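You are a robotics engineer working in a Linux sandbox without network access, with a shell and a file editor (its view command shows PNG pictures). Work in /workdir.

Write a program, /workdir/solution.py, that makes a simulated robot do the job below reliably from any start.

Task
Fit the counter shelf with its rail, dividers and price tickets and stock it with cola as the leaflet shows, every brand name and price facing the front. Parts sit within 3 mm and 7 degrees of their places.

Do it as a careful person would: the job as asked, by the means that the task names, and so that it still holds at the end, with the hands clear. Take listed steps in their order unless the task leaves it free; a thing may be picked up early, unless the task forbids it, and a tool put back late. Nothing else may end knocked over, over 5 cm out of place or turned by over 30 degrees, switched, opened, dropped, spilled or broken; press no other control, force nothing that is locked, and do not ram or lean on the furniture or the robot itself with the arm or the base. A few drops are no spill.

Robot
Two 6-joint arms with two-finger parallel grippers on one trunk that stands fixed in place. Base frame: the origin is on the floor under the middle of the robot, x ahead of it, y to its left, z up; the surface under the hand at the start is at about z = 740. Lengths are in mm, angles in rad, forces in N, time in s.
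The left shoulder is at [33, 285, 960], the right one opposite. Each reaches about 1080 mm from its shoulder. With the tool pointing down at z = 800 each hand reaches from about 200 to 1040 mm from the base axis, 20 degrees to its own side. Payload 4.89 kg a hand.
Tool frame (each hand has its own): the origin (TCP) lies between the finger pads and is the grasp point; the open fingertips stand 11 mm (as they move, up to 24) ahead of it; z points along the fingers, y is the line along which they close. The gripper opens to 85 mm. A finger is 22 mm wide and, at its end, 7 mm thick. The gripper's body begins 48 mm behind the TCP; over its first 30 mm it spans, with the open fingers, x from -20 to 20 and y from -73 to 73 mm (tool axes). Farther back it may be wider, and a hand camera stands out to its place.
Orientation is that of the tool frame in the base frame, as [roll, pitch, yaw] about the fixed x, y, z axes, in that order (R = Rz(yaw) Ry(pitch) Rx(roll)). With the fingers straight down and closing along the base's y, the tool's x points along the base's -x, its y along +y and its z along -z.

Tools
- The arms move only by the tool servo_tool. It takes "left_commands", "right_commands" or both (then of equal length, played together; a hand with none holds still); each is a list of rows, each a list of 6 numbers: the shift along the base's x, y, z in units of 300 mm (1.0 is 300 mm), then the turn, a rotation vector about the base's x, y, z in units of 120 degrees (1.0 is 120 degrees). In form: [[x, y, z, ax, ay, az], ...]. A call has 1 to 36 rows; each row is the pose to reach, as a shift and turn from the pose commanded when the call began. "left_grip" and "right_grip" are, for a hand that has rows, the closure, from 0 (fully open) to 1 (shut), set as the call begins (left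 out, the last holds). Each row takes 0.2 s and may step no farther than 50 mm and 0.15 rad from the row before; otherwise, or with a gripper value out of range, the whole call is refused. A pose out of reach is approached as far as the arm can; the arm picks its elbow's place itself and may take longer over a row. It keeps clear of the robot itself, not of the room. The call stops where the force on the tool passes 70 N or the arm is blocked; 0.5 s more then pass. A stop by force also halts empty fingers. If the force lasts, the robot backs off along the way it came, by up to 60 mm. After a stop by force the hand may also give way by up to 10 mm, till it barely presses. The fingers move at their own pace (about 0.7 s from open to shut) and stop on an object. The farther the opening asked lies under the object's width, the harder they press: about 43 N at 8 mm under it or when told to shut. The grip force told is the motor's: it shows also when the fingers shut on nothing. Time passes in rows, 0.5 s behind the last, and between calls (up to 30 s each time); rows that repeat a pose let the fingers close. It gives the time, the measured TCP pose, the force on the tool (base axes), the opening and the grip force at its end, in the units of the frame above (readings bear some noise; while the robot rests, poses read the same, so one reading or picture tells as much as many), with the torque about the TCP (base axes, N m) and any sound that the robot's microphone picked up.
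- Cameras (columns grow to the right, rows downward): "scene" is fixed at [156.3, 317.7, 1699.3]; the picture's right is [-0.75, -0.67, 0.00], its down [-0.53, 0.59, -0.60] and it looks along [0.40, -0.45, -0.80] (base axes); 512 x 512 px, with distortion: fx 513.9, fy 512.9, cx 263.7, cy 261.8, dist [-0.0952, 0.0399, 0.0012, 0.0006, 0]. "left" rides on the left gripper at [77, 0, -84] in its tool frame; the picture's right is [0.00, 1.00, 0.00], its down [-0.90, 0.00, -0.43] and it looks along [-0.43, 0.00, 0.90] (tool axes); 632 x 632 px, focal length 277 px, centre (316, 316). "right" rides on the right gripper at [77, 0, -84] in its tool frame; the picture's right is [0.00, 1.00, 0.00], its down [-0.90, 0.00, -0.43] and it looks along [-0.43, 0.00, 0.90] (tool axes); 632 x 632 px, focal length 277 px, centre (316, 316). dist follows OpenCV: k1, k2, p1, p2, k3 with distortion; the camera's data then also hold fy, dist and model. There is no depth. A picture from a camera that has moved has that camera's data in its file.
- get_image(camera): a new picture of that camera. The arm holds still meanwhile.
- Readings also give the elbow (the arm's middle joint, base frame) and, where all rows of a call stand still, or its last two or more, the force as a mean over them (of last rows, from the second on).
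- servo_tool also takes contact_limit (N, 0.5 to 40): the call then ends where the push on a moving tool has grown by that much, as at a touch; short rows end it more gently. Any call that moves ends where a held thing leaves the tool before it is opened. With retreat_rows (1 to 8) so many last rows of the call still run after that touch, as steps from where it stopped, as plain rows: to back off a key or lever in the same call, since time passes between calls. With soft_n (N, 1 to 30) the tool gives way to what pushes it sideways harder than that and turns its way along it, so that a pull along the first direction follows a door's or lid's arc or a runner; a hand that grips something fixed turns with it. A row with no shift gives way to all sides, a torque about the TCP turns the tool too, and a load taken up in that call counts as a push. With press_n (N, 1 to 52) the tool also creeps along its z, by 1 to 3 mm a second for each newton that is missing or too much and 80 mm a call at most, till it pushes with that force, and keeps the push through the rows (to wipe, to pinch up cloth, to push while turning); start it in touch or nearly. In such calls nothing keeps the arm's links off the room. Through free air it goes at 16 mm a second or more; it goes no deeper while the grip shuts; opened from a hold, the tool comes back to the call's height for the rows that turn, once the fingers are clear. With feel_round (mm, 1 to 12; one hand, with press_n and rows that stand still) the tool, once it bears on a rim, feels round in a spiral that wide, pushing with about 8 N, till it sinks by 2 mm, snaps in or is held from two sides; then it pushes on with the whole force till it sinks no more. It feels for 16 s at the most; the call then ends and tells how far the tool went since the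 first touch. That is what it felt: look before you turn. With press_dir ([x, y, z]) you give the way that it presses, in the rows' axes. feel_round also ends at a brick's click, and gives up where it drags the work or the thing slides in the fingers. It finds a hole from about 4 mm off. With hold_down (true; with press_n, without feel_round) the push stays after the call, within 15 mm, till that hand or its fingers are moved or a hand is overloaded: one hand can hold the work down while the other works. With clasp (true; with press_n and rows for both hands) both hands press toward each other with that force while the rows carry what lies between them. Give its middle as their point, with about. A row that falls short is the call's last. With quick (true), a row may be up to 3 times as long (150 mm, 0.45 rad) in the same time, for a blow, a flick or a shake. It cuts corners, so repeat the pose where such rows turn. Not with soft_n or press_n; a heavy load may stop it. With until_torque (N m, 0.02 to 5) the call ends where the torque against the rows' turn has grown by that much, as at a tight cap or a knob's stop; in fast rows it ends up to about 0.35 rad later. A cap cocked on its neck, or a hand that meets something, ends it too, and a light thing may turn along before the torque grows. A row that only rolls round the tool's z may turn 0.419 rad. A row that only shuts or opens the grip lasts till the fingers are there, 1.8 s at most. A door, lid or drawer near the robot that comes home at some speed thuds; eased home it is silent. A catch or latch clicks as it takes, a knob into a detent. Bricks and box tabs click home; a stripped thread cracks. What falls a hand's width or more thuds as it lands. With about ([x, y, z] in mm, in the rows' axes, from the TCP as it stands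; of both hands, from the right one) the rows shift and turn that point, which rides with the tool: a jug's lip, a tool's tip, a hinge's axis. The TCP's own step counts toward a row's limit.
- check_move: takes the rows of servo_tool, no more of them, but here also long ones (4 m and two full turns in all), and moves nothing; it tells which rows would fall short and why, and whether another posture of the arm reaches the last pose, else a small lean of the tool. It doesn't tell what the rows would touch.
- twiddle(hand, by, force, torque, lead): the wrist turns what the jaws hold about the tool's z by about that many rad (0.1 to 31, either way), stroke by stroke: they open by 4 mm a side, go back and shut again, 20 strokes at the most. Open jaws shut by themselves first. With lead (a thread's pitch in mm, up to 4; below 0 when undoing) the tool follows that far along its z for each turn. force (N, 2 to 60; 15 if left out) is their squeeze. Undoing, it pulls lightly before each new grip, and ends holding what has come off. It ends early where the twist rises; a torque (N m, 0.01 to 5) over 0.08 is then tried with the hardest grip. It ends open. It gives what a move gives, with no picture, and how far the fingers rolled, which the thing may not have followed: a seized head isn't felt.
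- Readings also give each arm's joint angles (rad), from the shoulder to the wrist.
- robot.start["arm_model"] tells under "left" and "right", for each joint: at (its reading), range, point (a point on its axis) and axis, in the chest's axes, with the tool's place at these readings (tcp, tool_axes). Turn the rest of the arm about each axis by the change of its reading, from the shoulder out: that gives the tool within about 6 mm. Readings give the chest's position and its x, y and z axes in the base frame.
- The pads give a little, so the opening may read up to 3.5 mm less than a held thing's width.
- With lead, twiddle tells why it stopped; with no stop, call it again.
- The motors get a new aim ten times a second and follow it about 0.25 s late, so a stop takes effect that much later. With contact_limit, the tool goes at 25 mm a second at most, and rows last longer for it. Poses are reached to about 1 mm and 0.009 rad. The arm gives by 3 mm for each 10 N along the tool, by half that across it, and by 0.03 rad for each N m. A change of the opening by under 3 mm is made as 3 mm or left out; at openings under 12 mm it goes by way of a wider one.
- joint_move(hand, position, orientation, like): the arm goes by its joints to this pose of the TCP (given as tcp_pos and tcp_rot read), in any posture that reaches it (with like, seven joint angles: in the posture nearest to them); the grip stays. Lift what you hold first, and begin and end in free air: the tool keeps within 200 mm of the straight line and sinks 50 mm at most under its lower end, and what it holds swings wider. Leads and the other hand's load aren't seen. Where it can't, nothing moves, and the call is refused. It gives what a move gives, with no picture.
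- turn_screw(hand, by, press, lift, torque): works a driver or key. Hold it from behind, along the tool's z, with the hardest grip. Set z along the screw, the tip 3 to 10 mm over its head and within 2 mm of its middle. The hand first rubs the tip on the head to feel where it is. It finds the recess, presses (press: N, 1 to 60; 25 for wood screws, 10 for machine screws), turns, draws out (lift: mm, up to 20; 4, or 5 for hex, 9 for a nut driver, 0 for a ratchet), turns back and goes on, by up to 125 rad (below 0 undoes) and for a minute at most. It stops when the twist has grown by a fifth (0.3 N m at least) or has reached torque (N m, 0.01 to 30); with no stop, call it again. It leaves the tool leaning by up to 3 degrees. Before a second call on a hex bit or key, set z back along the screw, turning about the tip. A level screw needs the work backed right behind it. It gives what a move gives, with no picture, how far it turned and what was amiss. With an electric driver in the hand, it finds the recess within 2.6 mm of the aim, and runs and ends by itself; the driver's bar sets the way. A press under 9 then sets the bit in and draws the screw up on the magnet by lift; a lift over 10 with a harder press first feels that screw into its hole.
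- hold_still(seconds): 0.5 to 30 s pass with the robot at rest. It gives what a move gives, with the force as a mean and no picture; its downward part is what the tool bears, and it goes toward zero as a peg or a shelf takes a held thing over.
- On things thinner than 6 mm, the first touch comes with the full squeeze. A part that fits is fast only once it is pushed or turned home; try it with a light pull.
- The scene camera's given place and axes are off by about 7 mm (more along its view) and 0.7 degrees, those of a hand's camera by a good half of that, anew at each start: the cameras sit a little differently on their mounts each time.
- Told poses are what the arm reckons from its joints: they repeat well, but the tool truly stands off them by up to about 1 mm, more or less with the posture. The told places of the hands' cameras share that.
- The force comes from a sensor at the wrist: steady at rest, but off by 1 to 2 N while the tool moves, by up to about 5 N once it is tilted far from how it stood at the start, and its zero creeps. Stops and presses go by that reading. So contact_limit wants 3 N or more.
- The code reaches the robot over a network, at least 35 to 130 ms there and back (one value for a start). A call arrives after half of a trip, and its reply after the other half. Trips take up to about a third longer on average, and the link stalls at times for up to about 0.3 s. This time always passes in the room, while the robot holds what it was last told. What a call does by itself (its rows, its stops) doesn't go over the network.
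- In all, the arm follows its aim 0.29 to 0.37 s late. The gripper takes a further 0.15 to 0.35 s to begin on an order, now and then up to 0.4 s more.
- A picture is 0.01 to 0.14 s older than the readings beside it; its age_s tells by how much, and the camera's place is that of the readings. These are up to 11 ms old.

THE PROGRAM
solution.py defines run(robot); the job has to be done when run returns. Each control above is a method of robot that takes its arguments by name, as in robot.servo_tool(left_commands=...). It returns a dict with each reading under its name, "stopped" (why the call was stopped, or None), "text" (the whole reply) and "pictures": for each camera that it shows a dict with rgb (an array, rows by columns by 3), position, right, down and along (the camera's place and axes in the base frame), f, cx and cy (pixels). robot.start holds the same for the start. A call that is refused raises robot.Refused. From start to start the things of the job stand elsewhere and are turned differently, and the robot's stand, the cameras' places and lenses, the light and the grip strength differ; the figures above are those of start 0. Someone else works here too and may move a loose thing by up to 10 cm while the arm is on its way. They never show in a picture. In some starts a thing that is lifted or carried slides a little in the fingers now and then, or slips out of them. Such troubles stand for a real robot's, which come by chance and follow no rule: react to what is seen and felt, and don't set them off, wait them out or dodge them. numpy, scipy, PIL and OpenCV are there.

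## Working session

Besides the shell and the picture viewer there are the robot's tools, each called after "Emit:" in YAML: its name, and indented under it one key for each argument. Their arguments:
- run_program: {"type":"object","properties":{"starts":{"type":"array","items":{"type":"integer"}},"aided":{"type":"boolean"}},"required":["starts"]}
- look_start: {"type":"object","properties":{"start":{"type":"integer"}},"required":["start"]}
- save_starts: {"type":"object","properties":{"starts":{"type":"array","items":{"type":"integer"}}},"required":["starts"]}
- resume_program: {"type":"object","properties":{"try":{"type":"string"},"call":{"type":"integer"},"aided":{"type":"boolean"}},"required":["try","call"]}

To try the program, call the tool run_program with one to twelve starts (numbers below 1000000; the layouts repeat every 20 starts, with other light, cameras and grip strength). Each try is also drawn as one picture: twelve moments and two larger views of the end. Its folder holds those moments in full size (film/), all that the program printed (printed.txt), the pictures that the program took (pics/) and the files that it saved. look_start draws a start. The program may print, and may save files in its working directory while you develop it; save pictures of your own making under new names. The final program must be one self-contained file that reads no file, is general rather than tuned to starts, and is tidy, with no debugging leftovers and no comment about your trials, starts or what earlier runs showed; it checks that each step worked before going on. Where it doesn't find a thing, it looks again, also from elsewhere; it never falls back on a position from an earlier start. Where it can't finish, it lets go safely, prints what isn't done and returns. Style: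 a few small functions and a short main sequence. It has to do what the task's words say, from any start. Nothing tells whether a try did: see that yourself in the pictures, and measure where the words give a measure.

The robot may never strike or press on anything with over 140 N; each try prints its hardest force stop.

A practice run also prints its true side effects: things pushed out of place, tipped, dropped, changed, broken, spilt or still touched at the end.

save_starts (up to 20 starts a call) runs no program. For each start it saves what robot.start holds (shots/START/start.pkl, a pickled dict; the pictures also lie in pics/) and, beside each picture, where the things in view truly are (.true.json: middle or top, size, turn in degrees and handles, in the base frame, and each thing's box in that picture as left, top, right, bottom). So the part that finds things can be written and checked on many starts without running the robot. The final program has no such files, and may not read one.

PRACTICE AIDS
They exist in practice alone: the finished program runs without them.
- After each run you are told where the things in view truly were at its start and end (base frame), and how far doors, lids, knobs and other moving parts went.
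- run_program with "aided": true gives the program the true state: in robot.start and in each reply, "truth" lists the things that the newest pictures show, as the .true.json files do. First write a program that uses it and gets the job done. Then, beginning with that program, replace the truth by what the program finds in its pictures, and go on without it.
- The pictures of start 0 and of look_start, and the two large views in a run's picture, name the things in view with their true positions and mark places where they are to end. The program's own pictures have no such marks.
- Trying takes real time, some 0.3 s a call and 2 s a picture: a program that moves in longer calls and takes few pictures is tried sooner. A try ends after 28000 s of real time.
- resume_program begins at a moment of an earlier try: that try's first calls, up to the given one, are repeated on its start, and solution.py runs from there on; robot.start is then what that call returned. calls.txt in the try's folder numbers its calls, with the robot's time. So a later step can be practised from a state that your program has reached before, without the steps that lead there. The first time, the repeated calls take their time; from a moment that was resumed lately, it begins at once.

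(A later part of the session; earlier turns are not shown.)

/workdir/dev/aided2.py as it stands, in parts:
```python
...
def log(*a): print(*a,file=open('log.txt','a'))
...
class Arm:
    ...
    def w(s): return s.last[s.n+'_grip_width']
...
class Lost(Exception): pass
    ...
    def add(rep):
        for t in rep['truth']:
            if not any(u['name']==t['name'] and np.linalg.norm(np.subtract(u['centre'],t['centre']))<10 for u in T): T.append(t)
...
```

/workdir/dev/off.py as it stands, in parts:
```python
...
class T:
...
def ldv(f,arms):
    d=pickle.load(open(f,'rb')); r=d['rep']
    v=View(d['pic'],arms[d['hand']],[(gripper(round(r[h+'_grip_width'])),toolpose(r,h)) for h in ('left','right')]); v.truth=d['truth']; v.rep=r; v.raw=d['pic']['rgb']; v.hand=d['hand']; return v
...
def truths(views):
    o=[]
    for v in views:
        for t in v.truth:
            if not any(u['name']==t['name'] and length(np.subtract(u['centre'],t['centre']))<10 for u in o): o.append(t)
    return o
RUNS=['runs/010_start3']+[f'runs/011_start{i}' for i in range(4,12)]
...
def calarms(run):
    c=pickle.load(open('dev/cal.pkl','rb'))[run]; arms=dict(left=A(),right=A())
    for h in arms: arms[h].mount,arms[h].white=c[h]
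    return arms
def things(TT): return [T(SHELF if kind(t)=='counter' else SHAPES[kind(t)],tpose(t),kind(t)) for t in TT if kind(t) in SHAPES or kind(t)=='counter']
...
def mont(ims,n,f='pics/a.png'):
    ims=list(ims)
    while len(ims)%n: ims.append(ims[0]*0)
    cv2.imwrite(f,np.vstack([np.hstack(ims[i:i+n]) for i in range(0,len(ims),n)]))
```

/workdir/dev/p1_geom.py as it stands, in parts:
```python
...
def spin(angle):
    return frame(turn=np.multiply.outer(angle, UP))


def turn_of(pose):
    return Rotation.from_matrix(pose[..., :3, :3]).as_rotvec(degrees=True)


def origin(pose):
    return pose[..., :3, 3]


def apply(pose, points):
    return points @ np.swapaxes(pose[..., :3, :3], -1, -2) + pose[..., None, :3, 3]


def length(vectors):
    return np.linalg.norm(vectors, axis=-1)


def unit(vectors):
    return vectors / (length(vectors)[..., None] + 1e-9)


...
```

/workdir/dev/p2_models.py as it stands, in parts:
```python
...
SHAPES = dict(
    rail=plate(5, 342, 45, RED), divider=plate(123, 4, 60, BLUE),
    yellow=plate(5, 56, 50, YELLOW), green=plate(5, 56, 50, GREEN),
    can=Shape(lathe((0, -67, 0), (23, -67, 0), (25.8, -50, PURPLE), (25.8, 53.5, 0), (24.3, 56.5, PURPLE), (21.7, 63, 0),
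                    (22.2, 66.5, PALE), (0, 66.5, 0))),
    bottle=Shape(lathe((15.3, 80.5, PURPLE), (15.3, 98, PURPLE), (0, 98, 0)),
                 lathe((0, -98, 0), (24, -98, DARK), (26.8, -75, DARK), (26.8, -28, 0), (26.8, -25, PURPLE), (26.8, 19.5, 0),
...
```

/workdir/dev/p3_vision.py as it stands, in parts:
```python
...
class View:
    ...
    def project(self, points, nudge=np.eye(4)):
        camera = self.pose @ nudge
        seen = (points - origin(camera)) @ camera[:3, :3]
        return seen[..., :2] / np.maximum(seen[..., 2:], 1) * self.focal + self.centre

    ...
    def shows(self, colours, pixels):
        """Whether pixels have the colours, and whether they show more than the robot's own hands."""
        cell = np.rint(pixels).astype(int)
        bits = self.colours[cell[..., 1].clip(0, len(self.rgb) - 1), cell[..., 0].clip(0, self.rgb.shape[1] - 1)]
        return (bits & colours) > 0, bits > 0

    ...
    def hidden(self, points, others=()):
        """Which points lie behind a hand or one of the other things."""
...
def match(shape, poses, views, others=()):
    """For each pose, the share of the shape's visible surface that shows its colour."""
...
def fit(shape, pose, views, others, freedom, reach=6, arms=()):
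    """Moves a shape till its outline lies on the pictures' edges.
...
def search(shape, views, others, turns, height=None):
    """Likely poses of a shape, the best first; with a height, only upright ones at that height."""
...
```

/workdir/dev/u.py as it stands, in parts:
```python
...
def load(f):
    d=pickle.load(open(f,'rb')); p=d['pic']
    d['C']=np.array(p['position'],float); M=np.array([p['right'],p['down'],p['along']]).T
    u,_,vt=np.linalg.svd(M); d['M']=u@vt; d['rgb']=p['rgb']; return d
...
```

View /workdir/pics/b.png

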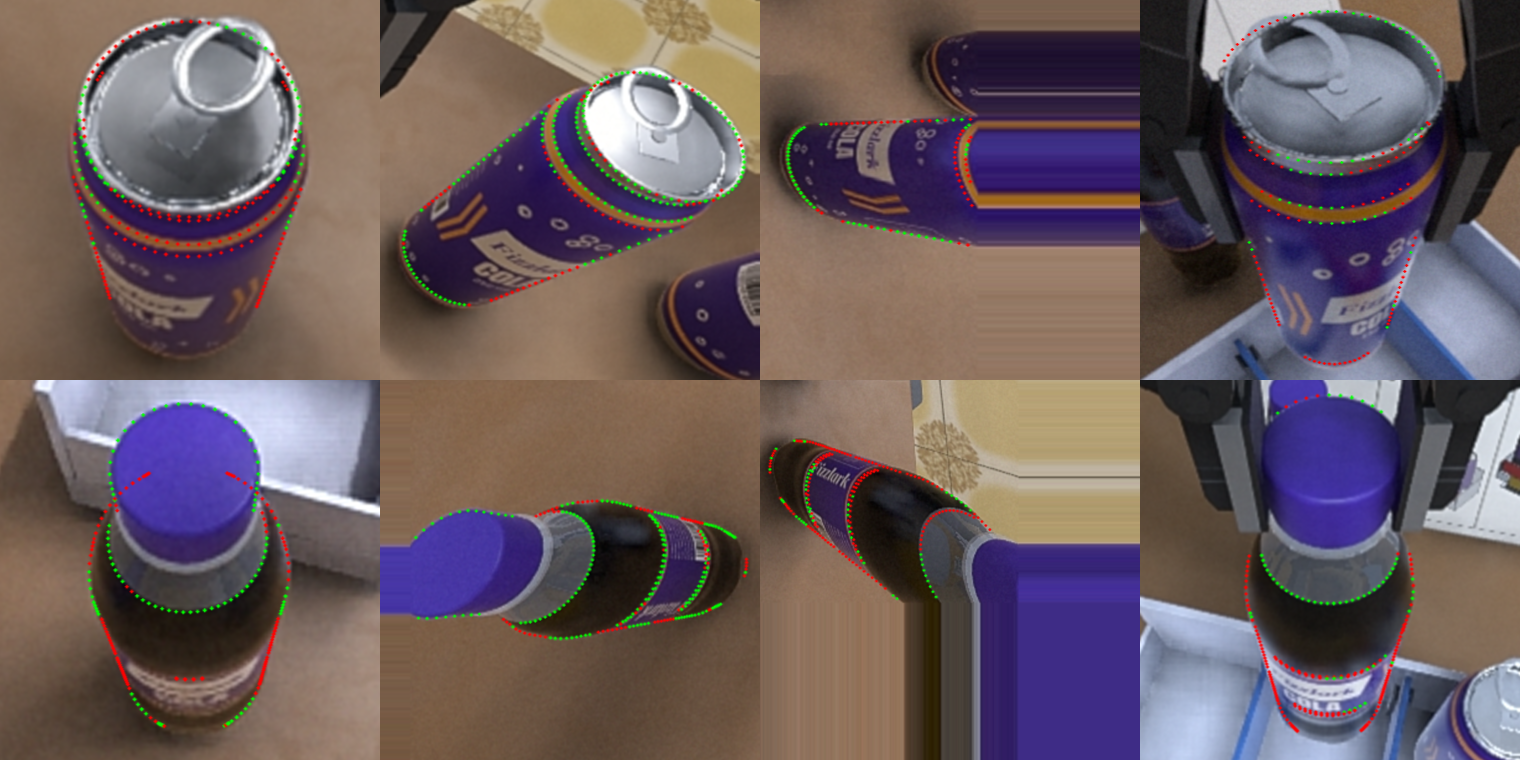

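View /workdir/pics/a.png

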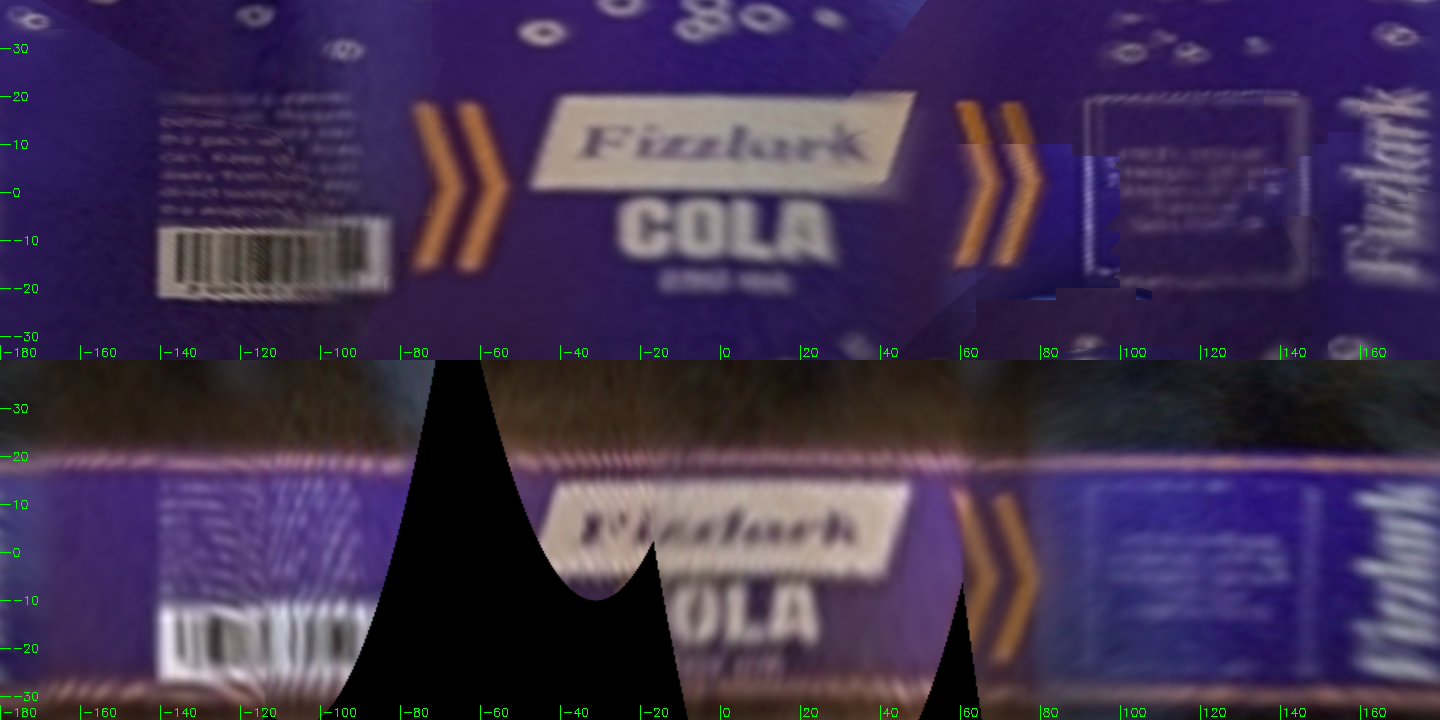

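```bash
cd /workdir && sed -i 's/bottle=Shape(lathe((15.3, 80.5, PURPLE)/bottle=Shape(lathe((0, 80.5, 0), (15.3, 80.5, PURPLE)/' dev/p2_models.py && cat >> dev/p3_vision.py <<'E'


# Light patches of the label: from and to (degrees from the front), foot, top, slant, brightness.
LABEL = [(-47.5, 40, 0, 20.5, 0.39, 1.0), (-35, 36, 5, 15, 0, 0.65), (-25, 27, -14.5, -1.5, 0, 0.75),
         (-15, 18, -21, -16, 0, 0.4), (-140.5, -82, -21.5, -6.5, 0, 0.7), (-140, -90, -5, 20, 0, 0.2),
         (91.5, 94.5, -19, 20, 0, 0.35), (144.5, 147.5, -19, 20, 0, 0.35), (100, 140, -8, 10, 0, 0.25),
         (158, 176, -20, 21, 0, 0.55),
         *[(a + bend, a + bend + 6, foot, foot + 17.5, slant, 0.85) for a in (-76.5, -65.5, 58.5, 69.5)
           for bend, foot, slant in ((0, -16, 0.4), (7, 1.5, -0.4))]]


def read_label(pose, shift, views, others):
    """The turn about a product's axis that brings its pose's front onto the brand name, and how sure that is."""
    angle, height = np.meshgrid(np.arange(-180.0, 180), np.arange(-21.0, 21, 2))
    pattern = 0 * angle
    for left, right, foot, top, slant, brightness in LABEL:
        upright = angle - slant * (height - foot)
        pattern[(left < upright) & (upright < right) & (foot < height) & (height < top)] = brightness
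    pattern = cv2.GaussianBlur(pattern, (0, 0), 2, sigmaY=0.7)
    patterns = np.array([np.roll(pattern, turn, 1)[:, ::2].ravel() for turn in range(360)])
    normals = -spin(angle[:, ::2].ravel())[:, :3, 0]
    points = 26.3 * normals + (height[:, ::2].reshape(-1, 1) + shift) * UP
    odds = np.zeros(360)
    for view in views:
        facing, pixels = view.facing(pose, points, normals), view.project(apply(pose, points))
        seen = (facing > 0.2) & view.shows(0, pixels)[1]
        seen[seen] = ~view.hidden(apply(pose, points[seen]), others)
        if seen.sum() > 200:
            red = cv2.remap(view.rgb, pixels[None, seen].astype(np.float32), None, cv2.INTER_LINEAR)[0, :, 0]
            shading = np.linalg.qr(np.c_[facing[seen] ** 0, facing[seen]])[0]
            rows = np.vstack([red, patterns[:, seen]])
            rows = unit(rows - rows @ shading @ shading.T)
            detail = facing[seen].sum() * (200 / max(200, length(origin(view.pose - pose)))) ** 2
            odds -= detail / 20 * np.log(1 - (rows[1:] @ rows[0]).clip(0, 0.95) ** 2)
    best = odds.argmax()
    return best, odds[best] - np.roll(odds, -best)[20:-20].max()
E
cat > dev/t6.py <<'E'
exec(open('dev/off.py').read())
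STAND=[10,10,.01,.001,.001,5]
for run in RUNS:
    arms=calarms(run); V=[ldv(f,arms) for f in sorted(glob.glob(run+'/*00[1-5]_*.pkl'))]; W=things(truths(V)); K=[w for w in W if w.name=='counter']; print(run)
    for k,n in (('bottle',4),('can',4),('rail',1),('divider',3),('yellow',1),('green',1)):
        t0=time.time(); sh=SHAPES[k]; z=TABLE+sh.half[2]+(0 if sh.round else 8)
        c=search(sh,V,K,np.outer(RANDOM.uniform(-180,180,3000),UP),z)
        f=sorted([fit(sh,p,V,K,STAND) for p in c],key=lambda x:-x[1]); got=[]; o=''
        for p,s in f:
            if any(length(origin(p-g.pose))<25 for g in got): continue
            got.append(T(sh,p)); t=min([w for w in W if w.name==k],key=lambda w:length(origin(w.pose-p))); e=origin(p-t.pose)
            o+=f' [{e[0]:.1f} {e[1]:.1f} s{s:.2f} m{match(sh,p,V,K):.2f}'
            if sh.round and length(e)<10:
                a,q=read_label(p,-5.5*(k=='bottle'),V,[w for w in W if w is not t]); o+=f' a{turn_of(inv(t.pose)@p@spin(a))[2]:.0f} q{q:.0f}'
            elif length(e)<10: o+=f' a{(turn_of(inv(t.pose)@p)[2]+90)%180-90:.1f}'
            o+=']'
            if len(got)>n: break
        K+=got[:n]; print(' ',k[:3],f'{time.time()-t0:.0f}s',o)
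E
python dev/t6.py
```

```text
runs/010_start3
  bot 4s  [0.1 0.2 s0.59 m0.90 a-4 q12] [-0.1 -0.4 s0.55 m0.86 a-1 q15] [0.5 0.3 s0.54 m0.88 a-0 q15] [1.0 1.3 s0.50 m0.84 a-1 q6] [-348.0 -353.0 s0.12 m0.40]
  can 4s  [-0.5 -0.8 s0.61 m0.89 a-1 q43] [0.0 0.9 s0.54 m0.80 a-1 q16] [0.5 -5.2 s0.48 m0.78 a-2 q15] [-2.5 1.2 s0.41 m0.79 a-0 q8] [51.0 -54.7 s0.17 m0.46]
  rai 3s  [-0.2 0.2 s0.67 m0.89 a-0.2] [3.9 -60.7 s0.56 m0.81]
  div 3s  [-0.6 0.1 s0.37 m0.66 a-0.2] [-0.3 0.8 s0.30 m0.54 a-0.2] [1.7 -33.3 s0.25 m0.51] [-1.2 0.3 s0.25 m0.50 a-0.3]
  yel 3s  [124.9 951.3 s0.20 m0.94] [708.7 -206.3 s0.15 m0.96]
  gre 2s  [0.4 1.0 s0.32 m0.66 a-0.2]
runs/011_start4
  bot 4s  [1.0 -0.5 s0.56 m0.88 a-2 q5] [0.3 -0.5 s0.55 m0.84 a-0 q44] [0.6 -0.7 s0.53 m0.85 a-1 q60] [-0.2 -0.4 s0.37 m0.72 a-1 q5] [23.4 -611.1 s0.16 m0.33]
  can 3s  [0.2 -0.2 s0.76 m0.87 a0 q41] [0.6 0.4 s0.74 m0.89 a-1 q30] [0.4 -0.6 s0.72 m0.90 a-1 q60] [0.2 -0.4 s0.69 m0.84 a1 q8] [189.4 58.0 s0.25 m0.43]
  rai 3s  [0.7 0.7 s0.73 m0.89 a0.0] [-0.1 48.6 s0.58 m0.84]
  div 3s  [0.3 0.5 s0.41 m0.61 a-0.0] [-0.0 -0.5 s0.35 m0.63 a0.2] [-0.0 4.6 s0.34 m0.64 a0.1] [0.9 -30.5 s0.30 m0.49]
  yel 3s  [0.3 -0.2 s0.58 m0.78 a-0.8] [-118.5 666.1 s0.25 m0.91]
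  gre 2s  [0.6 -0.4 s0.53 m0.76 a-0.2] [24.2 16.0 s0.16 m0.26]
runs/011_start5
  bot 4s  [-1.3 0.4 s0.51 m0.89 a-1 q47] [-1.0 -0.5 s0.50 m0.85 a-2 q84] [-0.6 -0.4 s0.46 m0.85 a-1 q24] [-1.0 -0.4 s0.45 m0.79 a-1 q10] [-116.1 -246.7 s0.20 m0.30]
  can 3s  [0.1 -0.1 s0.66 m0.89 a-0 q15] [-0.8 -0.3 s0.63 m0.91 a1 q21] [-0.1 0.4 s0.58 m0.82 a-1 q6] [-0.3 -0.2 s0.47 m0.84 a1 q36] [152.2 242.1 s0.10 m0.29]
  rai 3s  [-0.5 -0.1 s0.79 m0.92 a0.5] [-1.8 29.2 s0.72 m0.90]
  div 3s  [-0.4 0.0 s0.45 m0.70 a0.5] [-0.3 0.1 s0.43 m0.63 a0.5] [0.9 -31.7 s0.37 m0.58] [-1.6 27.1 s0.37 m0.53]
  yel 3s  [742.3 535.0 s0.26 m0.96] [708.5 559.5 s0.15 m0.95]
  gre 2s  [-0.7 -0.3 s0.57 m0.78 a0.7] [711.2 21.9 s0.11 m0.06]
runs/011_start6
  bot 4s  [-0.1 -1.0 s0.57 m0.90 a-1 q8] [0.2 -0.3 s0.56 m0.91 a-1 q31] [0.5 -0.4 s0.54 m0.89 a0 q17] [-0.8 -0.8 s0.53 m0.87 a-2 q20] [-124.4 -561.1 s0.10 m0.27]
  can 4s  [-0.0 -0.5 s0.72 m0.92 a-1 q40] [0.5 -0.8 s0.67 m0.86 a1 q14] [0.4 -0.8 s0.67 m0.81 a0 q10] [0.2 -0.2 s0.59 m0.80 a-1 q32] [233.6 457.6 s0.14 m0.43]
  rai 3s  [0.0 -0.3 s0.80 m0.92 a0.4] [6.0 -45.6 s0.68 m0.87]
  div 3s  [0.0 -0.6 s0.47 m0.70 a0.5] [-0.2 -0.2 s0.45 m0.61 a0.4] [0.4 -0.1 s0.40 m0.63 a0.5] [4.1 -33.4 s0.35 m0.53]
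  yel 2s  [0.4 -0.5 s0.60 m0.75 a0.2] [-112.3 763.6 s0.20 m0.90]
  gre 2s  [0.2 -0.0 s0.54 m0.72 a-0.0] [626.0 238.2 s0.09 m0.19]
runs/011_start7
  bot 4s  [-0.2 -0.4 s0.56 m0.89 a1 q35] [-0.3 -1.0 s0.53 m0.87 a-1 q39] [-0.0 -0.1 s0.48 m0.86 a-2 q11] [0.3 -0.5 s0.33 m0.69 a-152 q0] [-32.1 -522.5 s0.22 m0.26]
  can 4s  [0.3 -0.5 s0.73 m0.95 a-1 q27] [-0.4 -0.9 s0.67 m0.83 a-1 q8] [-0.1 -0.4 s0.62 m0.81 a-2 q12] [0.2 -0.9 s0.61 m0.80 a-1 q46] [336.6 214.1 s0.13 m0.35]
  rai 3s  [0.4 0.0 s0.66 m0.84 a-0.3] [-3.1 43.3 s0.60 m0.81]
  div 3s  [-0.2 -0.5 s0.55 m0.71 a-0.2] [2.1 -28.9 s0.43 m0.56] [-2.4 25.3 s0.42 m0.62] [0.3 -0.3 s0.42 m0.68 a-0.2]
  yel 3s  [713.6 588.1 s0.31 m0.96] [715.4 384.2 s0.22 m0.96]
  gre 2s  [0.3 0.1 s0.53 m0.77 a-0.3] [454.9 76.5 s0.04 m0.05]
runs/011_start8
  bot 4s  [0.5 -0.6 s0.57 m0.91 a-1 q17] [0.1 -1.6 s0.56 m0.82 a-1 q46] [-0.5 -0.7 s0.55 m0.87 a-1 q79] [-0.2 -1.0 s0.50 m0.88 a-0 q28] [-240.1 -187.8 s0.16 m0.25]
  can 4s  [-0.5 -1.0 s0.73 m0.89 a-0 q38] [0.6 -0.1 s0.72 m0.86 a0 q16] [0.4 -0.7 s0.62 m0.83 a-1 q17] [-0.3 -1.6 s0.59 m0.88 a-1 q16] [196.1 -13.1 s0.12 m0.38]
  rai 3s  [0.2 -0.4 s0.75 m0.92 a-0.1] [0.3 -42.7 s0.61 m0.84]
  div 3s  [0.0 -0.3 s0.43 m0.65 a-0.1] [0.2 -0.2 s0.41 m0.56 a0.0] [-0.2 -0.1 s0.40 m0.63 a-0.1] [-0.1 -29.9 s0.32 m0.51]
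  yel 3s  [-87.6 681.0 s0.33 m0.94] [698.3 340.3 s0.28 m0.92]
  gre 2s  [0.1 -0.2 s0.50 m0.73 a-0.4] [470.2 -12.6 s0.03 m0.04]
runs/011_start9
  bot 4s  [-0.1 0.0 s0.56 m0.89 a-0 q34] [-0.3 0.4 s0.53 m0.82 a1 q13] [0.2 0.7 s0.48 m0.77 a0 q5] [-0.2 0.8 s0.47 m0.86 a0 q36] [35.4 -315.6 s0.11 m0.33]
  can 3s  [1.1 1.0 s0.76 m0.82 a2 q16] [0.8 0.9 s0.72 m0.90 a-0 q48] [0.6 1.5 s0.72 m0.90 a0 q34] [1.1 1.3 s0.70 m0.91 a1 q8] [45.2 390.7 s0.12 m0.13]
  rai 3s  [0.3 1.4 s0.80 m0.88 a0.3] [0.7 26.7 s0.66 m0.85]
  div 3s  [0.3 0.8 s0.56 m0.69 a0.3] [0.1 0.9 s0.45 m0.66 a0.4] [0.3 1.4 s0.41 m0.72 a0.4] [-0.2 -33.5 s0.38 m0.56]
  yel 3s  [731.7 -298.7 s0.17 m0.96] [730.8 -48.2 s0.16 m0.94]
  gre 2s  [0.8 1.3 s0.53 m0.75 a0.1] [636.5 267.4 s0.05 m0.21]
runs/011_start10
  bot 4s  [-0.2 -1.0 s0.63 m0.89 a-3 q10] [-1.5 -0.7 s0.58 m0.88 a-0 q24] [-0.7 -1.2 s0.55 m0.87 a-2 q24] [-0.2 -1.5 s0.43 m0.85 a-1 q5] [45.2 -580.8 s0.20 m0.30]
  can 3s  [0.7 -1.8 s0.72 m0.89 a-2 q49] [-0.0 -1.5 s0.70 m0.84 a-2 q6] [-0.3 -1.8 s0.61 m0.85 a-1 q33] [0.2 -1.9 s0.58 m0.86 a-0 q12] [228.3 447.9 s0.10 m0.40]
  rai 3s  [-0.3 -0.8 s0.83 m0.87 a0.2] [-0.9 -46.9 s0.66 m0.82]
  div 3s  [0.1 -0.9 s0.48 m0.61 a0.1] [-0.7 -0.2 s0.41 m0.66 a0.0] [0.4 -1.4 s0.39 m0.59 a0.3] [0.6 28.5 s0.35 m0.52]
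  yel 3s  [724.2 -168.5 s0.33 m0.96] [722.7 -105.2 s0.29 m0.96]
  gre 2s  [-0.2 -0.9 s0.45 m0.68 a-0.4] [551.0 45.5 s0.05 m0.04]
runs/011_start11
  bot 4s  [0.1 1.0 s0.62 m0.89 a1 q17] [-0.2 -0.0 s0.55 m0.85 a-1 q58] [0.1 0.2 s0.52 m0.87 a0 q81] [-0.1 0.0 s0.51 m0.83 a-1 q21] [-130.6 -425.7 s0.22 m0.32]
  can 3s  [0.3 0.6 s0.73 m0.91 a-2 q17] [0.1 0.5 s0.67 m0.88 a1 q14] [-0.6 0.2 s0.65 m0.85 a-3 q14] [-0.3 -0.1 s0.64 m0.92 a-1 q25] [154.3 401.3 s0.14 m0.42]
  rai 3s  [-0.0 -0.1 s0.81 m0.85 a-0.0] [0.5 28.6 s0.67 m0.80]
  div 3s  [-0.2 -0.2 s0.46 m0.62 a0.1] [-0.5 0.3 s0.41 m0.67 a0.1] [0.3 0.2 s0.40 m0.67 a-0.0] [0.2 25.4 s0.35 m0.47]
  yel 2s  [-0.4 -0.3 s0.63 m0.73 a0.0] [-60.8 647.8 s0.29 m0.52]
  gre 2s  [0.3 -0.0 s0.60 m0.75 a-0.3] [642.9 162.4 s0.09 m0.03]
```

```bash
cd /workdir && grep -v HAND runs/011_start5/log.txt | sed -n '17,62p' | cut -c1-130; cat > dev/t7.py <<'E'
exec(open('dev/off.py').read())
x,y=np.meshgrid(np.arange(1400,100,-4.),np.arange(1000,-1000,-4.),indexing='ij'); P=np.stack([x,y,0*x+740],-1); ims=[]
for run in RUNS[:6]:
    arms=calarms(run); V=[ldv(f,arms) for f in sorted(glob.glob(run+'/*00[1-2]_*.pkl'))]; s=n=1e-9
    for v in V:
        px=v.project(P).astype(np.float32); ok=v.shows(0,px)[1][...,None]; s=s+cv2.remap(v.raw,px,None,1)*ok; n=n+ok
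    im=(s/n).astype(np.uint8)[...,::-1].copy(); cv2.rectangle(im,((1000-620)//4,(1400-1120)//4),((1000+700)//4,(1400-240)//4),(0,255,0)); ims.append(im)
mont(ims,3)
E
python dev/t7.py
```

```text
right [398.   7. 866.] [397.7   6.4 865.9] F [-0.4 -0.2  0.2] T [ 0.04 -0.07  0.01] w 19.7 t 45.0
right [398.   7. 831.] [397.7   6.6 831.3] F [ 0.4  0.7 -0.3] T [-0.11  0.04  0.01] w 19.7 t 46.5
right [398.   7. 796.] [398.2   6.6 796.4] F [0.6 0.  0. ] T [0.01 0.07 0.01] w 19.7 t 47.9
right [398.   7. 796.] [398.3   6.6 796.3] F [1.7 0.1 0.2] T [-0.05  0.09  0.14] w 5.1 t 50.4
right [398.   7. 872.] [397.7   6.4 872.2] F [ 0.9  0.2 -1. ] T [-0.03  0.12 -0.02] w 4.9 t 51.8
right [482.2 -50.  872. ] [482.4 -50.2 871.7] F [-0.4  1.1  0.3] T [-0.18 -0.08  0.  ] w 4.9 t 53.4
left [ 307.   10. 1000.] [306.5   9.6 999.6] F [ 0.2  0.5 -0.4] T [-0.09  0.    0.02] w 85.3 t 56.7
right [482.2 -50.  872. ] [482.2 -50.2 871.7] F [-0.2  0.4 -0.3] T [-0.07 -0.04  0.  ] w 4.9 t 57.8
right [482.4 -51.9 860. ] [482.2 -52.2 860.2] F [ 0.   1.4 -0.1] T [-0.19  0.    0.  ] w 4.9 t 59.6
right [482.4 -51.9 860. ] [482.2 -52.1 860.3] F [0.  0.9 0. ] T [-0.13 -0.01  0.  ] w 4.9 t 61.0
right [482.4 -50.9 860. ] [482.8 -51.6 860.4] F [ 0.2  0.5 -0.6] T [-0.07  0.01  0.01] w 4.9 t 62.5
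right [482.4 -49.9 860. ] [482.4 -50.1 859.9] F [ 0.1 -0.2 -0.3] T [ 0.03 -0.01  0.  ] w 4.9 t 63.9
right [482.4 -48.9 860. ] [481.9 -48.7 859.6] F [-0.2  0.3  0. ] T [-0.05 -0.05  0.01] w 4.9 t 65.3
right [482.4 -47.9 860. ] [482.3 -47.8 860.2] F [ 0.3  0.3 -0.5] T [-0.05  0.02  0.  ] w 4.9 t 66.7
right [482.4 -46.9 860. ] [482.2 -46.9 859.8] F [ 0.4 -0.2 -0.8] T [0.02 0.03 0.  ] w 4.9 t 68.1
right [482.4 -45.9 860. ] [482.7 -46.5 859.7] F [ 0.2 -2.4  0.1] T [-0.03  0.02  0.02] w 4.9 t 69.5
TOUCH 5 [ 0.2 -3.3  0.1]
right [482.4 -49.4 852.5] [482.9 -49.4 852.2] F [ 0.1  0.7 -1.1] T [-0.1   0.01  0.  ] w 4.9 t 72.5
STOP stopped in row 19 (right hand): the force on the tool changed by as much as was asked; the commanded pose now lies on the row
right [482.4 -49.4 816. ] [482.2 -49.8 818.2] F [0.3 0.7 1.1] T [-0.15  0.    0.02] w 4.9 t 77.3
right [482.2 -49.8 818.2] [482.2 -49.8 818.2] F [0.4 0.7 0.9] T [-0.11  0.04  0.01] w 18.1 t 79.3
right [482.2 -49.8 880. ] [481.9 -49.9 879.7] F [ 0.1  1.  -0.7] T [-0.15  0.01 -0.02] w 18.1 t 80.8
PLACED rail [482.2 -50.  792.5] {'name': 'front rail', 'centre': [482.0, -50.0, 792.0], 'size': [342.0, 5.0, 45.0], 'yaw': -90.0, 
left [ 307.  450. 1100.] [ 307.   449.5 1098.9] F [ 0.3 -0.1  0.1] T [0.01 0.03 0.  ] w 85.3 t 84.0
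right [358.  97. 880.] [357.9  97.7 880.2] F [ 0.3  0.8 -0.1] T [-0.1   0.03 -0.01] w 18.1 t 85.8
right [358.  97. 869.] [357.8  97.6 869.2] F [0.2 0.7 0.7] T [-0.11  0.01  0.01] w 18.1 t 86.8
right [358.  97. 834.] [357.9  97.6 834.2] F [ 0.2 -0.1  0.2] T [0.02 0.02 0.  ] w 18.1 t 88.4
right [358.  97. 799.] [357.9  97.6 799. ] F [ 0.4  0.5 -0.1] T [-0.08  0.05  0.02] w 18.1 t 89.8
right [358.  97. 799.] [357.9  97.1 798.9] F [0.9 0.2 0.2] T [-0.04  0.07  0.03] w 4.1 t 91.8
right [358.  97. 875.] [357.8  97.4 874.9] F [ 1.1  0.1 -0.3] T [-0.01  0.14 -0.01] w 4.1 t 93.2
right [537.4  36.  875. ] [537.8  36.1 875. ] F [ 0.   0.4 -0.3] T [-0.08 -0.01  0.01] w 4.1 t 96.2
left [ 497.4  266.  1030. ] [ 497.   265.8 1029.2] F [ 0.1 -0.1 -0.7] T [-0.04  0.    0.01] w 85.3 t 98.7
right [537.4  36.  875. ] [537.6  36.2 875.1] F [ 0.2  0.3 -0.1] T [-0.06  0.03  0.  ] w 4.1 t 99.8
right [543.8  36.  875. ] [543.5  36.3 875. ] F [ 0.7  0.  -0.6] T [-0.03  0.08 -0.01] w 4.1 t 101.0
right [543.8  36.  875. ] [543.5  36.3 874.9] F [ 0.6  0.4 -0.2] T [-0.08  0.07  0.  ] w 4.1 t 102.4
right [544.8  36.  875. ] [544.6  36.4 874.9] F [ 0.  -0.2  0.5] T [ 0.01 -0.03  0.  ] w 4.1 t 103.8
right [545.8  36.  875. ] [545.8  35.9 874.6] F [-0.3  0.  -0.7] T [-0.02 -0.05  0.01] w 4.1 t 105.2
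right [546.8  36.  875. ] [547.1  36.2 874.7] F [-0.2  0.5 -0.1] T [-0.09 -0.02  0.  ] w 4.1 t 106.6
right [547.8  36.  875. ] [548.1  35.8 874.7] F [ 0.1  0.2 -0.5] T [-0.06  0.   -0.01] w 4.1 t 108.0
right [548.8  36.  875. ] [548.4  36.3 875.1] F [-2.8  0.4 -1. ] T [-0.01  0.07  0.03] w 4.1 t 109.4
TOUCH 4 [-3.4  0.  -0.8]
right [547.8  36.  875. ] [548.3  36.3 875.1] F [-1.2 -0.1 -0.5] T [0.   0.01 0.  ] w 4.1 t 110.4
STOP stopped in row 29 (right hand): the force on the tool changed by as much as was asked; the commanded pose now lies on the row
right [547.8  36.  818. ] [548.   36.2 820.9] F [0.8 0.9 1.2] T [-0.11  0.07  0.01] w 4.1 t 117.2
right [548.   36.2 820.9] [548.   36.2 820.9] F [0.8 0.6 0.5] T [-0.09  0.12  0.  ] w 18.1 t 119.2
right [548.   36.2 900. ] [548.2  36.2 900.4] F [-0.4  0.8 -1.1] T [-0.11 -0.07 -0.01] w 18.1 t 120.8
```

View /workdir/pics/a.png

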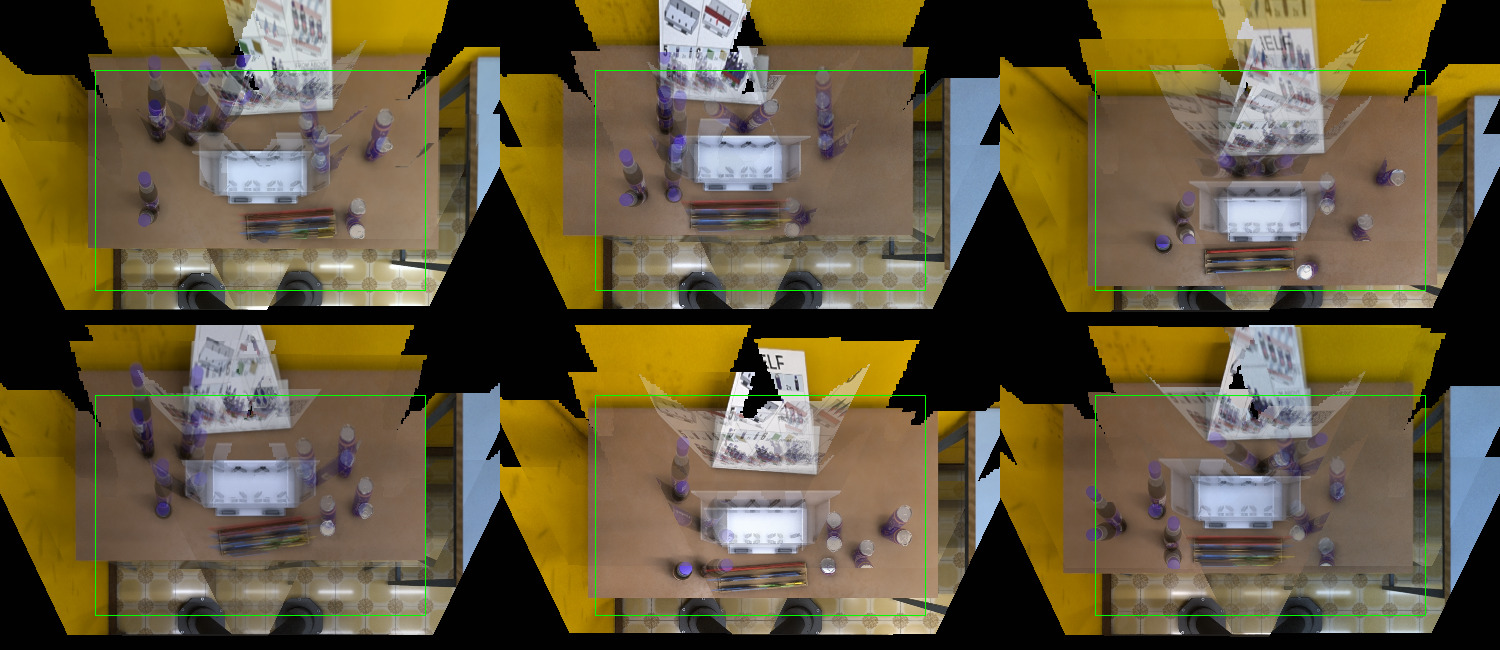

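```bash
cd /workdir && cat > dev/p1_geom.py <<'E'
"""Fits out the counter shelf and stocks it with cola as the leaflet shows.

Every thing is a small coloured model. The hand cameras find it by colour and measure it by its
outline; the same models serve to plan grips and paths that touch nothing else. While one hand
sets a part in, the other one watches. Lengths are in mm, angles in degrees, and poses are
4 x 4 matrices in the robot's base frame.
"""
from collections import namedtuple
from functools import lru_cache
from itertools import islice, product

import cv2
import numpy as np
from numpy.linalg import inv
from scipy.spatial import cKDTree
from scipy.spatial.distance import cdist
from scipy.spatial.transform import Rotation

TABLE = 740.0
UP = np.array([0.0, 0.0, 1.0])
RANDOM = np.random.default_rng(0)
RED, YELLOW, GREEN, BLUE, PURPLE, PALE, DARK, BROWN, ANY = (1 << bit for bit in range(9))


class Trouble(Exception):
    """A step did not work out."""


# ---------------------------------------------------------------- poses

def frame(position=(0, 0, 0), turn=(0, 0, 0)):
    """Pose from a position and a rotation vector; either may be an array of them."""
    position, turn = np.broadcast_arrays(np.array(position, float), np.array(turn, float))
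    pose = np.tile(np.eye(4), position.shape[:-1] + (1, 1))
    pose[..., :3, :3] = Rotation.from_rotvec(np.radians(turn).reshape(-1, 3)).as_matrix().reshape(turn.shape + (3,))
    pose[..., :3, 3] = position
    return pose


def spin(angle, axis=UP):
    return frame(turn=np.multiply.outer(angle, axis))


def turn_of(pose):
    return Rotation.from_matrix(pose[..., :3, :3]).as_rotvec(degrees=True)


def tilt_of(pose, upright=1):
    return np.degrees(np.arccos(np.clip(upright * pose[..., 2, 2], -1, 1)))


def origin(pose):
    return pose[..., :3, 3]


def apply(pose, points):
    return points @ np.swapaxes(pose[..., :3, :3], -1, -2) + pose[..., None, :3, 3]


def length(vectors):
    return np.linalg.norm(vectors, axis=-1)


def unit(vectors):
    return vectors / (length(vectors)[..., None] + 1e-9)


def dot(a, b):
    return (a * b).sum(-1)


X, Y = np.eye(3)[:2]
DOWN = spin(180, Y)
FLIPS = frame(turn=[(0, 0, 0), (0, 0, 180), (180, 0, 0), (0, 180, 0)])


# ---------------------------------------------------------------- shapes

Solid = namedtuple("Solid", "rings colours")
Edges = namedtuple("Edges", "point along normal beyond limit colour")


def box(x, y, z, colour=0, pose=np.eye(4)):
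    (near, far), (right, left), (low, high) = np.sort([x, y, z])
    ring = np.array([(far, left, 0), (near, left, 0), (near, right, 0), (far, right, 0)], float)
    middle = 0 * ring + ring.mean(0)
    rings = np.array([middle + low * UP, ring + low * UP, ring + high * UP, middle + high * UP])
    return Solid(apply(pose, rings), np.full(3, colour))


def lathe(*profile):
    """A round solid from (radius, height, colour from there on), foot first."""
    ring = spin(np.arange(0, 360, 10))[:, :3, 0]
    return Solid(np.array([radius * ring + z * UP for radius, z, _ in profile]), np.array([p[2] for p in profile[:-1]]))


def faces_of(solid):
    """The four corners of each face, counter-clockwise from outside, by ring and place in the ring."""
    onward = np.roll(solid.rings, -1, 1)
    return np.array([solid.rings[:-1], onward[:-1], onward[1:], solid.rings[1:]])


def skin_of(solid):
    """Points all over a solid's surface, some 3 mm apart."""
    points = []
    for a, b, c, d in faces_of(solid).reshape(4, -1, 3).swapaxes(0, 1):
        low, high = np.linspace([a, d], [b, c], int(max(length(b - a), length(c - d)) / 3) + 2, axis=1)
        points.append(np.linspace(low, high, int(length(d - a) / 3) + 2).reshape(-1, 3))
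    return np.concatenate(points)


def edges_of(solid):
    """Points along each coloured face's border, with the normals of that face and of the face beyond."""
    faces = faces_of(solid)
    normal = unit(np.cross(faces[2] - faces[0], faces[3] - faces[1]))
    below, above = (np.roll(normal, k, 0) * (np.roll(solid.colours, k) == solid.colours)[:, None, None] for k in (1, -1))
    beyond = np.array([below, np.roll(normal, -1, 1), above, np.roll(normal, 1, 1)])
    for side, ring, place in np.ndindex(faces.shape[:3]):
        a, b, other = faces[side, ring, place], faces[(side + 1) % 4, ring, place], beyond[side, ring, place]
        limit = 0.0 if faces.shape[2] > 4 and other.any() else 0.2
        count = int(np.ceil(length(b - a) / (3 + length(b - a) / 100))) if solid.colours[ring] else 0
        for point in np.linspace(a, b, 2 * count + 1)[1::2]:
            yield point, unit(b - a), normal[ring, place], other, limit, solid.colours[ring]


def select(table, rows):
    return type(table)(*(column[rows] for column in table))


def thin_out(points, cell):
    return points[np.unique(points // cell, axis=0, return_index=True)[1]]


class Shape:
    def __init__(self, *solids):
        self.low, self.high = (np.array([bound(s.rings, (0, 1)) for s in solids]) for bound in (np.min, np.max))
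        self.half = np.maximum(self.high.max(0), -self.low.min(0))
        self.round = solids[0].rings.shape[1] > 4
        self.skin = thin_out(np.concatenate([skin_of(s) for s in solids]), 2)
        self.edges = Edges(*map(np.array, zip(*(row for s in solids for row in edges_of(s)))))
        marks = select(self.edges, RANDOM.permutation(len(self.edges.point))[:250])
        self.marks = marks._replace(point=marks.point + 2 * np.cross(marks.normal, marks.along))
E
cat > dev/p2_models.py <<'E'


Bulk = namedtuple("Bulk", "low high balls")


def fingertip(opening):
    """How far the fingertips stand ahead of the TCP."""
    return 24.5 - 13.5 * ((opening - 10) / 75) ** 2


@lru_cache(None)
def gripper(opening):
    """The hand in its tool frame as boxes, and as balls (x, y, z, radius) that fill them."""
    gap, tip = opening / 2, fingertip(opening)
    finger = np.array([[(-11, gap, tip - 38), (11, gap + 8, tip)], [(-11, gap, tip - 40), (11, gap + 14, tip - 18)],
                       [(-19, gap + 2, -85), (19, gap + 32, tip - 38)]])
    body = [[(-20, -38, -88), (20, 38, -50)], [(-38, -38, -160), (38, 38, -84)],
            [(-57, -22, -125), (-30, 22, -86)], [(64, -18, -112), (97, 18, -78)]]
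    low, high = np.sort(np.concatenate([finger, finger * [1, -1, 1], body]), 1).swapaxes(0, 1)
    balls = []
    for a, b in zip(low, high):
        radius = (b - a).min() / 2
        steps = [np.linspace(p + radius, q - radius, int(np.ceil((q - p) / radius - 1.01))) for p, q in zip(a, b)]
        balls += product(*steps, [radius])
    return Bulk(low, high, np.array(balls))


# ---------------------------------------------------------------- the things of the job
# Each has z up and its front towards -x when it is in its place.

def shelf_solids():
    yield box((-57, 89), (-176, 176), (3, 30), PALE)
    yield box((83, 89), (-176, 176), (30, 100), PALE)
    yield box((-89, -57), (-135, 135), (3, 6), PALE)
    for side in (-1, 1):
        yield box((-57, 83), (side * 172, side * 176), (30, 70), PALE)
        yield box((-85.3, -73.7), (side * 54, side * 118), (6, 17.5))
        yield box((-52, -38), (side * 163, side * 172), (30, 62))
    for y in (-86, 0, 86):
        yield box((-39, -28), (y - 6.5, y + 6.5), (30, 52))
        yield box((73, 83), (y - 6.5, y + 6.5), (30, 70))


def plate(x, y, z, colour):
    return Shape(box((-x / 2, x / 2), (-y / 2, y / 2), (-z / 2, z / 2), colour))


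SHELF = Shape(*shelf_solids())
LEAFLET = Shape(box((0, 3), (-210, 210), (0, 297), PALE, spin(27, Y)))
RACK = plate(96, 360, 20, BROWN)
CAN = Shape(lathe((0, -67, 0), (23, -67, 0), (25.8, -50, PURPLE), (25.8, 53.5, 0), (24.3, 56.5, PURPLE),
                  (21.7, 63, 0), (22.2, 66.5, PALE), (0, 66.5, 0)))
BOTTLE = Shape(lathe((0, 80.5, 0), (15.3, 80.5, PURPLE), (15.3, 98, PURPLE), (0, 98, 0)),
               lathe((0, -98, 0), (24, -98, DARK), (26.8, -75, DARK), (26.8, -28, 0), (26.8, -25, PURPLE),
                     (26.8, 19.5, 0), (27.1, 22, DARK), (27.1, 36, DARK), (24.8, 48, DARK), (19.5, 60.2, 0),
                     (13, 72, 0), (13, 80.5, 0)))

# A grip: how the hand is turned from straight down, the points pinched, how far the fingertips go
# past them, the pitches allowed, the width there, the squeeze, and a cost against plainer grips.
Grip = namedtuple("Grip", "turn points bite pitches width squeeze cost")
Grasps = namedtuple("Grasps", "pose pinch width squeeze cost")
PITCHES = (0, -15, 15, -30, 30, -45, 45)
STEEP = (-30, 30, -45, 45, -60, 60)
TICKET_GRIPS = [Grip((0, 0, 0), [(0, 0, 10)], 10, PITCHES, 56, 3, 0), Grip((0, 0, 0), [(0, 0, 0)], -8, STEEP, 56, 3, 20)]


class Kind:
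    """lift is how high over its place it is brought in, label the height of a product's label."""

    def __init__(self, name, shape, lift, grips, label=None, symmetries=FLIPS[:1]):
        self.name, self.shape, self.lift, self.label, self.symmetries = name, shape, lift, label, symmetries
        self.load = thin_out(shape.skin, 10)
        self.grasps = Grasps(*map(np.array, zip(*(row for grip in grips for row in self.grasps_of(grip)))))

    def grasps_of(self, grip):
        """The tool poses of a grip at which the open hand does not touch the thing."""
        tree, balls = cKDTree(self.shape.skin), gripper(grip.width + 14).balls
        sides = spin(np.arange(0, 360, 15)) if self.shape.round else FLIPS
        for (rank, point), pitch, half_turn in product(enumerate(grip.points), grip.pitches, FLIPS[:2]):
            pose = frame(point, grip.turn) @ DOWN @ spin(pitch, Y) @ frame((grip.bite - fingertip(grip.width)) * UP) @ half_turn
            if (tree.query(apply(pose, balls[:, :3]))[0] > balls[:, 3] + 2).all():
                for side in sides:
                    yield side @ pose, side[:3, :3] @ point, grip.width, grip.squeeze, grip.cost + 8 * bool(rank)


RAIL = Kind("rail", plate(5, 342, 45, RED), 55, symmetries=FLIPS, grips=[
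    Grip((0, 0, 90), [(0, 0, 12), (0, 43, 12)], 10, PITCHES, 5, 10, 0),
    Grip((0, 90, 90), [(0, 60, 0)], 1.5, [0], 45, 10, 20)])
DIVIDER = Kind("divider", plate(123, 4, 60, BLUE), 58, symmetries=FLIPS, grips=[
    Grip((0, 0, 0), [(0, 0, 10), (20, 0, 10)], 13, PITCHES, 4, 10, 0),
    Grip((90, 0, 0), [(45, 0, 0)], 1, [0], 60, 10, 20)])
YELLOW_TICKET = Kind("yellow ticket", plate(5, 56, 50, YELLOW), 40, TICKET_GRIPS)
GREEN_TICKET = Kind("green ticket", plate(5, 56, 50, GREEN), 40, TICKET_GRIPS)
COLA_CAN = Kind("can", CAN, 80, label=0, grips=[Grip((0, 0, 0), [(0, 0, 32), (0, 0, 42)], 10, PITCHES + STEEP[4:], 53, 10, 0)])
COLA_BOTTLE = Kind("bottle", BOTTLE, 80, label=-5.5, grips=[
    Grip((0, 0, 0), [(0, 0, 88)], 11, PITCHES[:5], 30, 10, 0), Grip((0, 0, 0), [(0, 0, 30)], 8, STEEP, 55, 10, 20)])

# The leaflet's steps: what goes where, from the middle of the shelf's footprint on the table.
Place = namedtuple("Place", "kind position")
PLACES = [Place(RAIL, (-44.8, 0, 52.5)), *[Place(DIVIDER, (20.4, y, 60)) for y in (86, 0, -86)],
          *[Place(kind, (x, y, 30 + kind.shape.half[2])) for x in (50.5, -9.5)
            for kind, y in ((COLA_CAN, -43), (COLA_CAN, -129), (COLA_BOTTLE, 43), (COLA_BOTTLE, 129))],
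          Place(YELLOW_TICKET, (-79.5, 86, 31)), Place(GREEN_TICKET, (-79.5, -86, 31))]

# Light patches of the label: from and to (degrees from the front), foot, top, slant, brightness.
LABEL = [(-47.5, 40, 0, 20.5, 0.39, 1.0), (-35, 36, 5, 15, 0, 0.65), (-25, 27, -14.5, -1.5, 0, 0.75),
         (-15, 18, -21, -16, 0, 0.4), (-140.5, -82, -21.5, -6.5, 0, 0.7), (-140, -90, -5, 20, 0, 0.2),
         (91.5, 94.5, -19, 20, 0, 0.35), (144.5, 147.5, -19, 20, 0, 0.35), (100, 140, -8, 10, 0, 0.25),
         (158, 176, -20, 21, 0, 0.55),
         *[(a + bend, a + bend + 6, foot, foot + 17.5, slant, 0.85) for a in (-76.5, -65.5, 58.5, 69.5)
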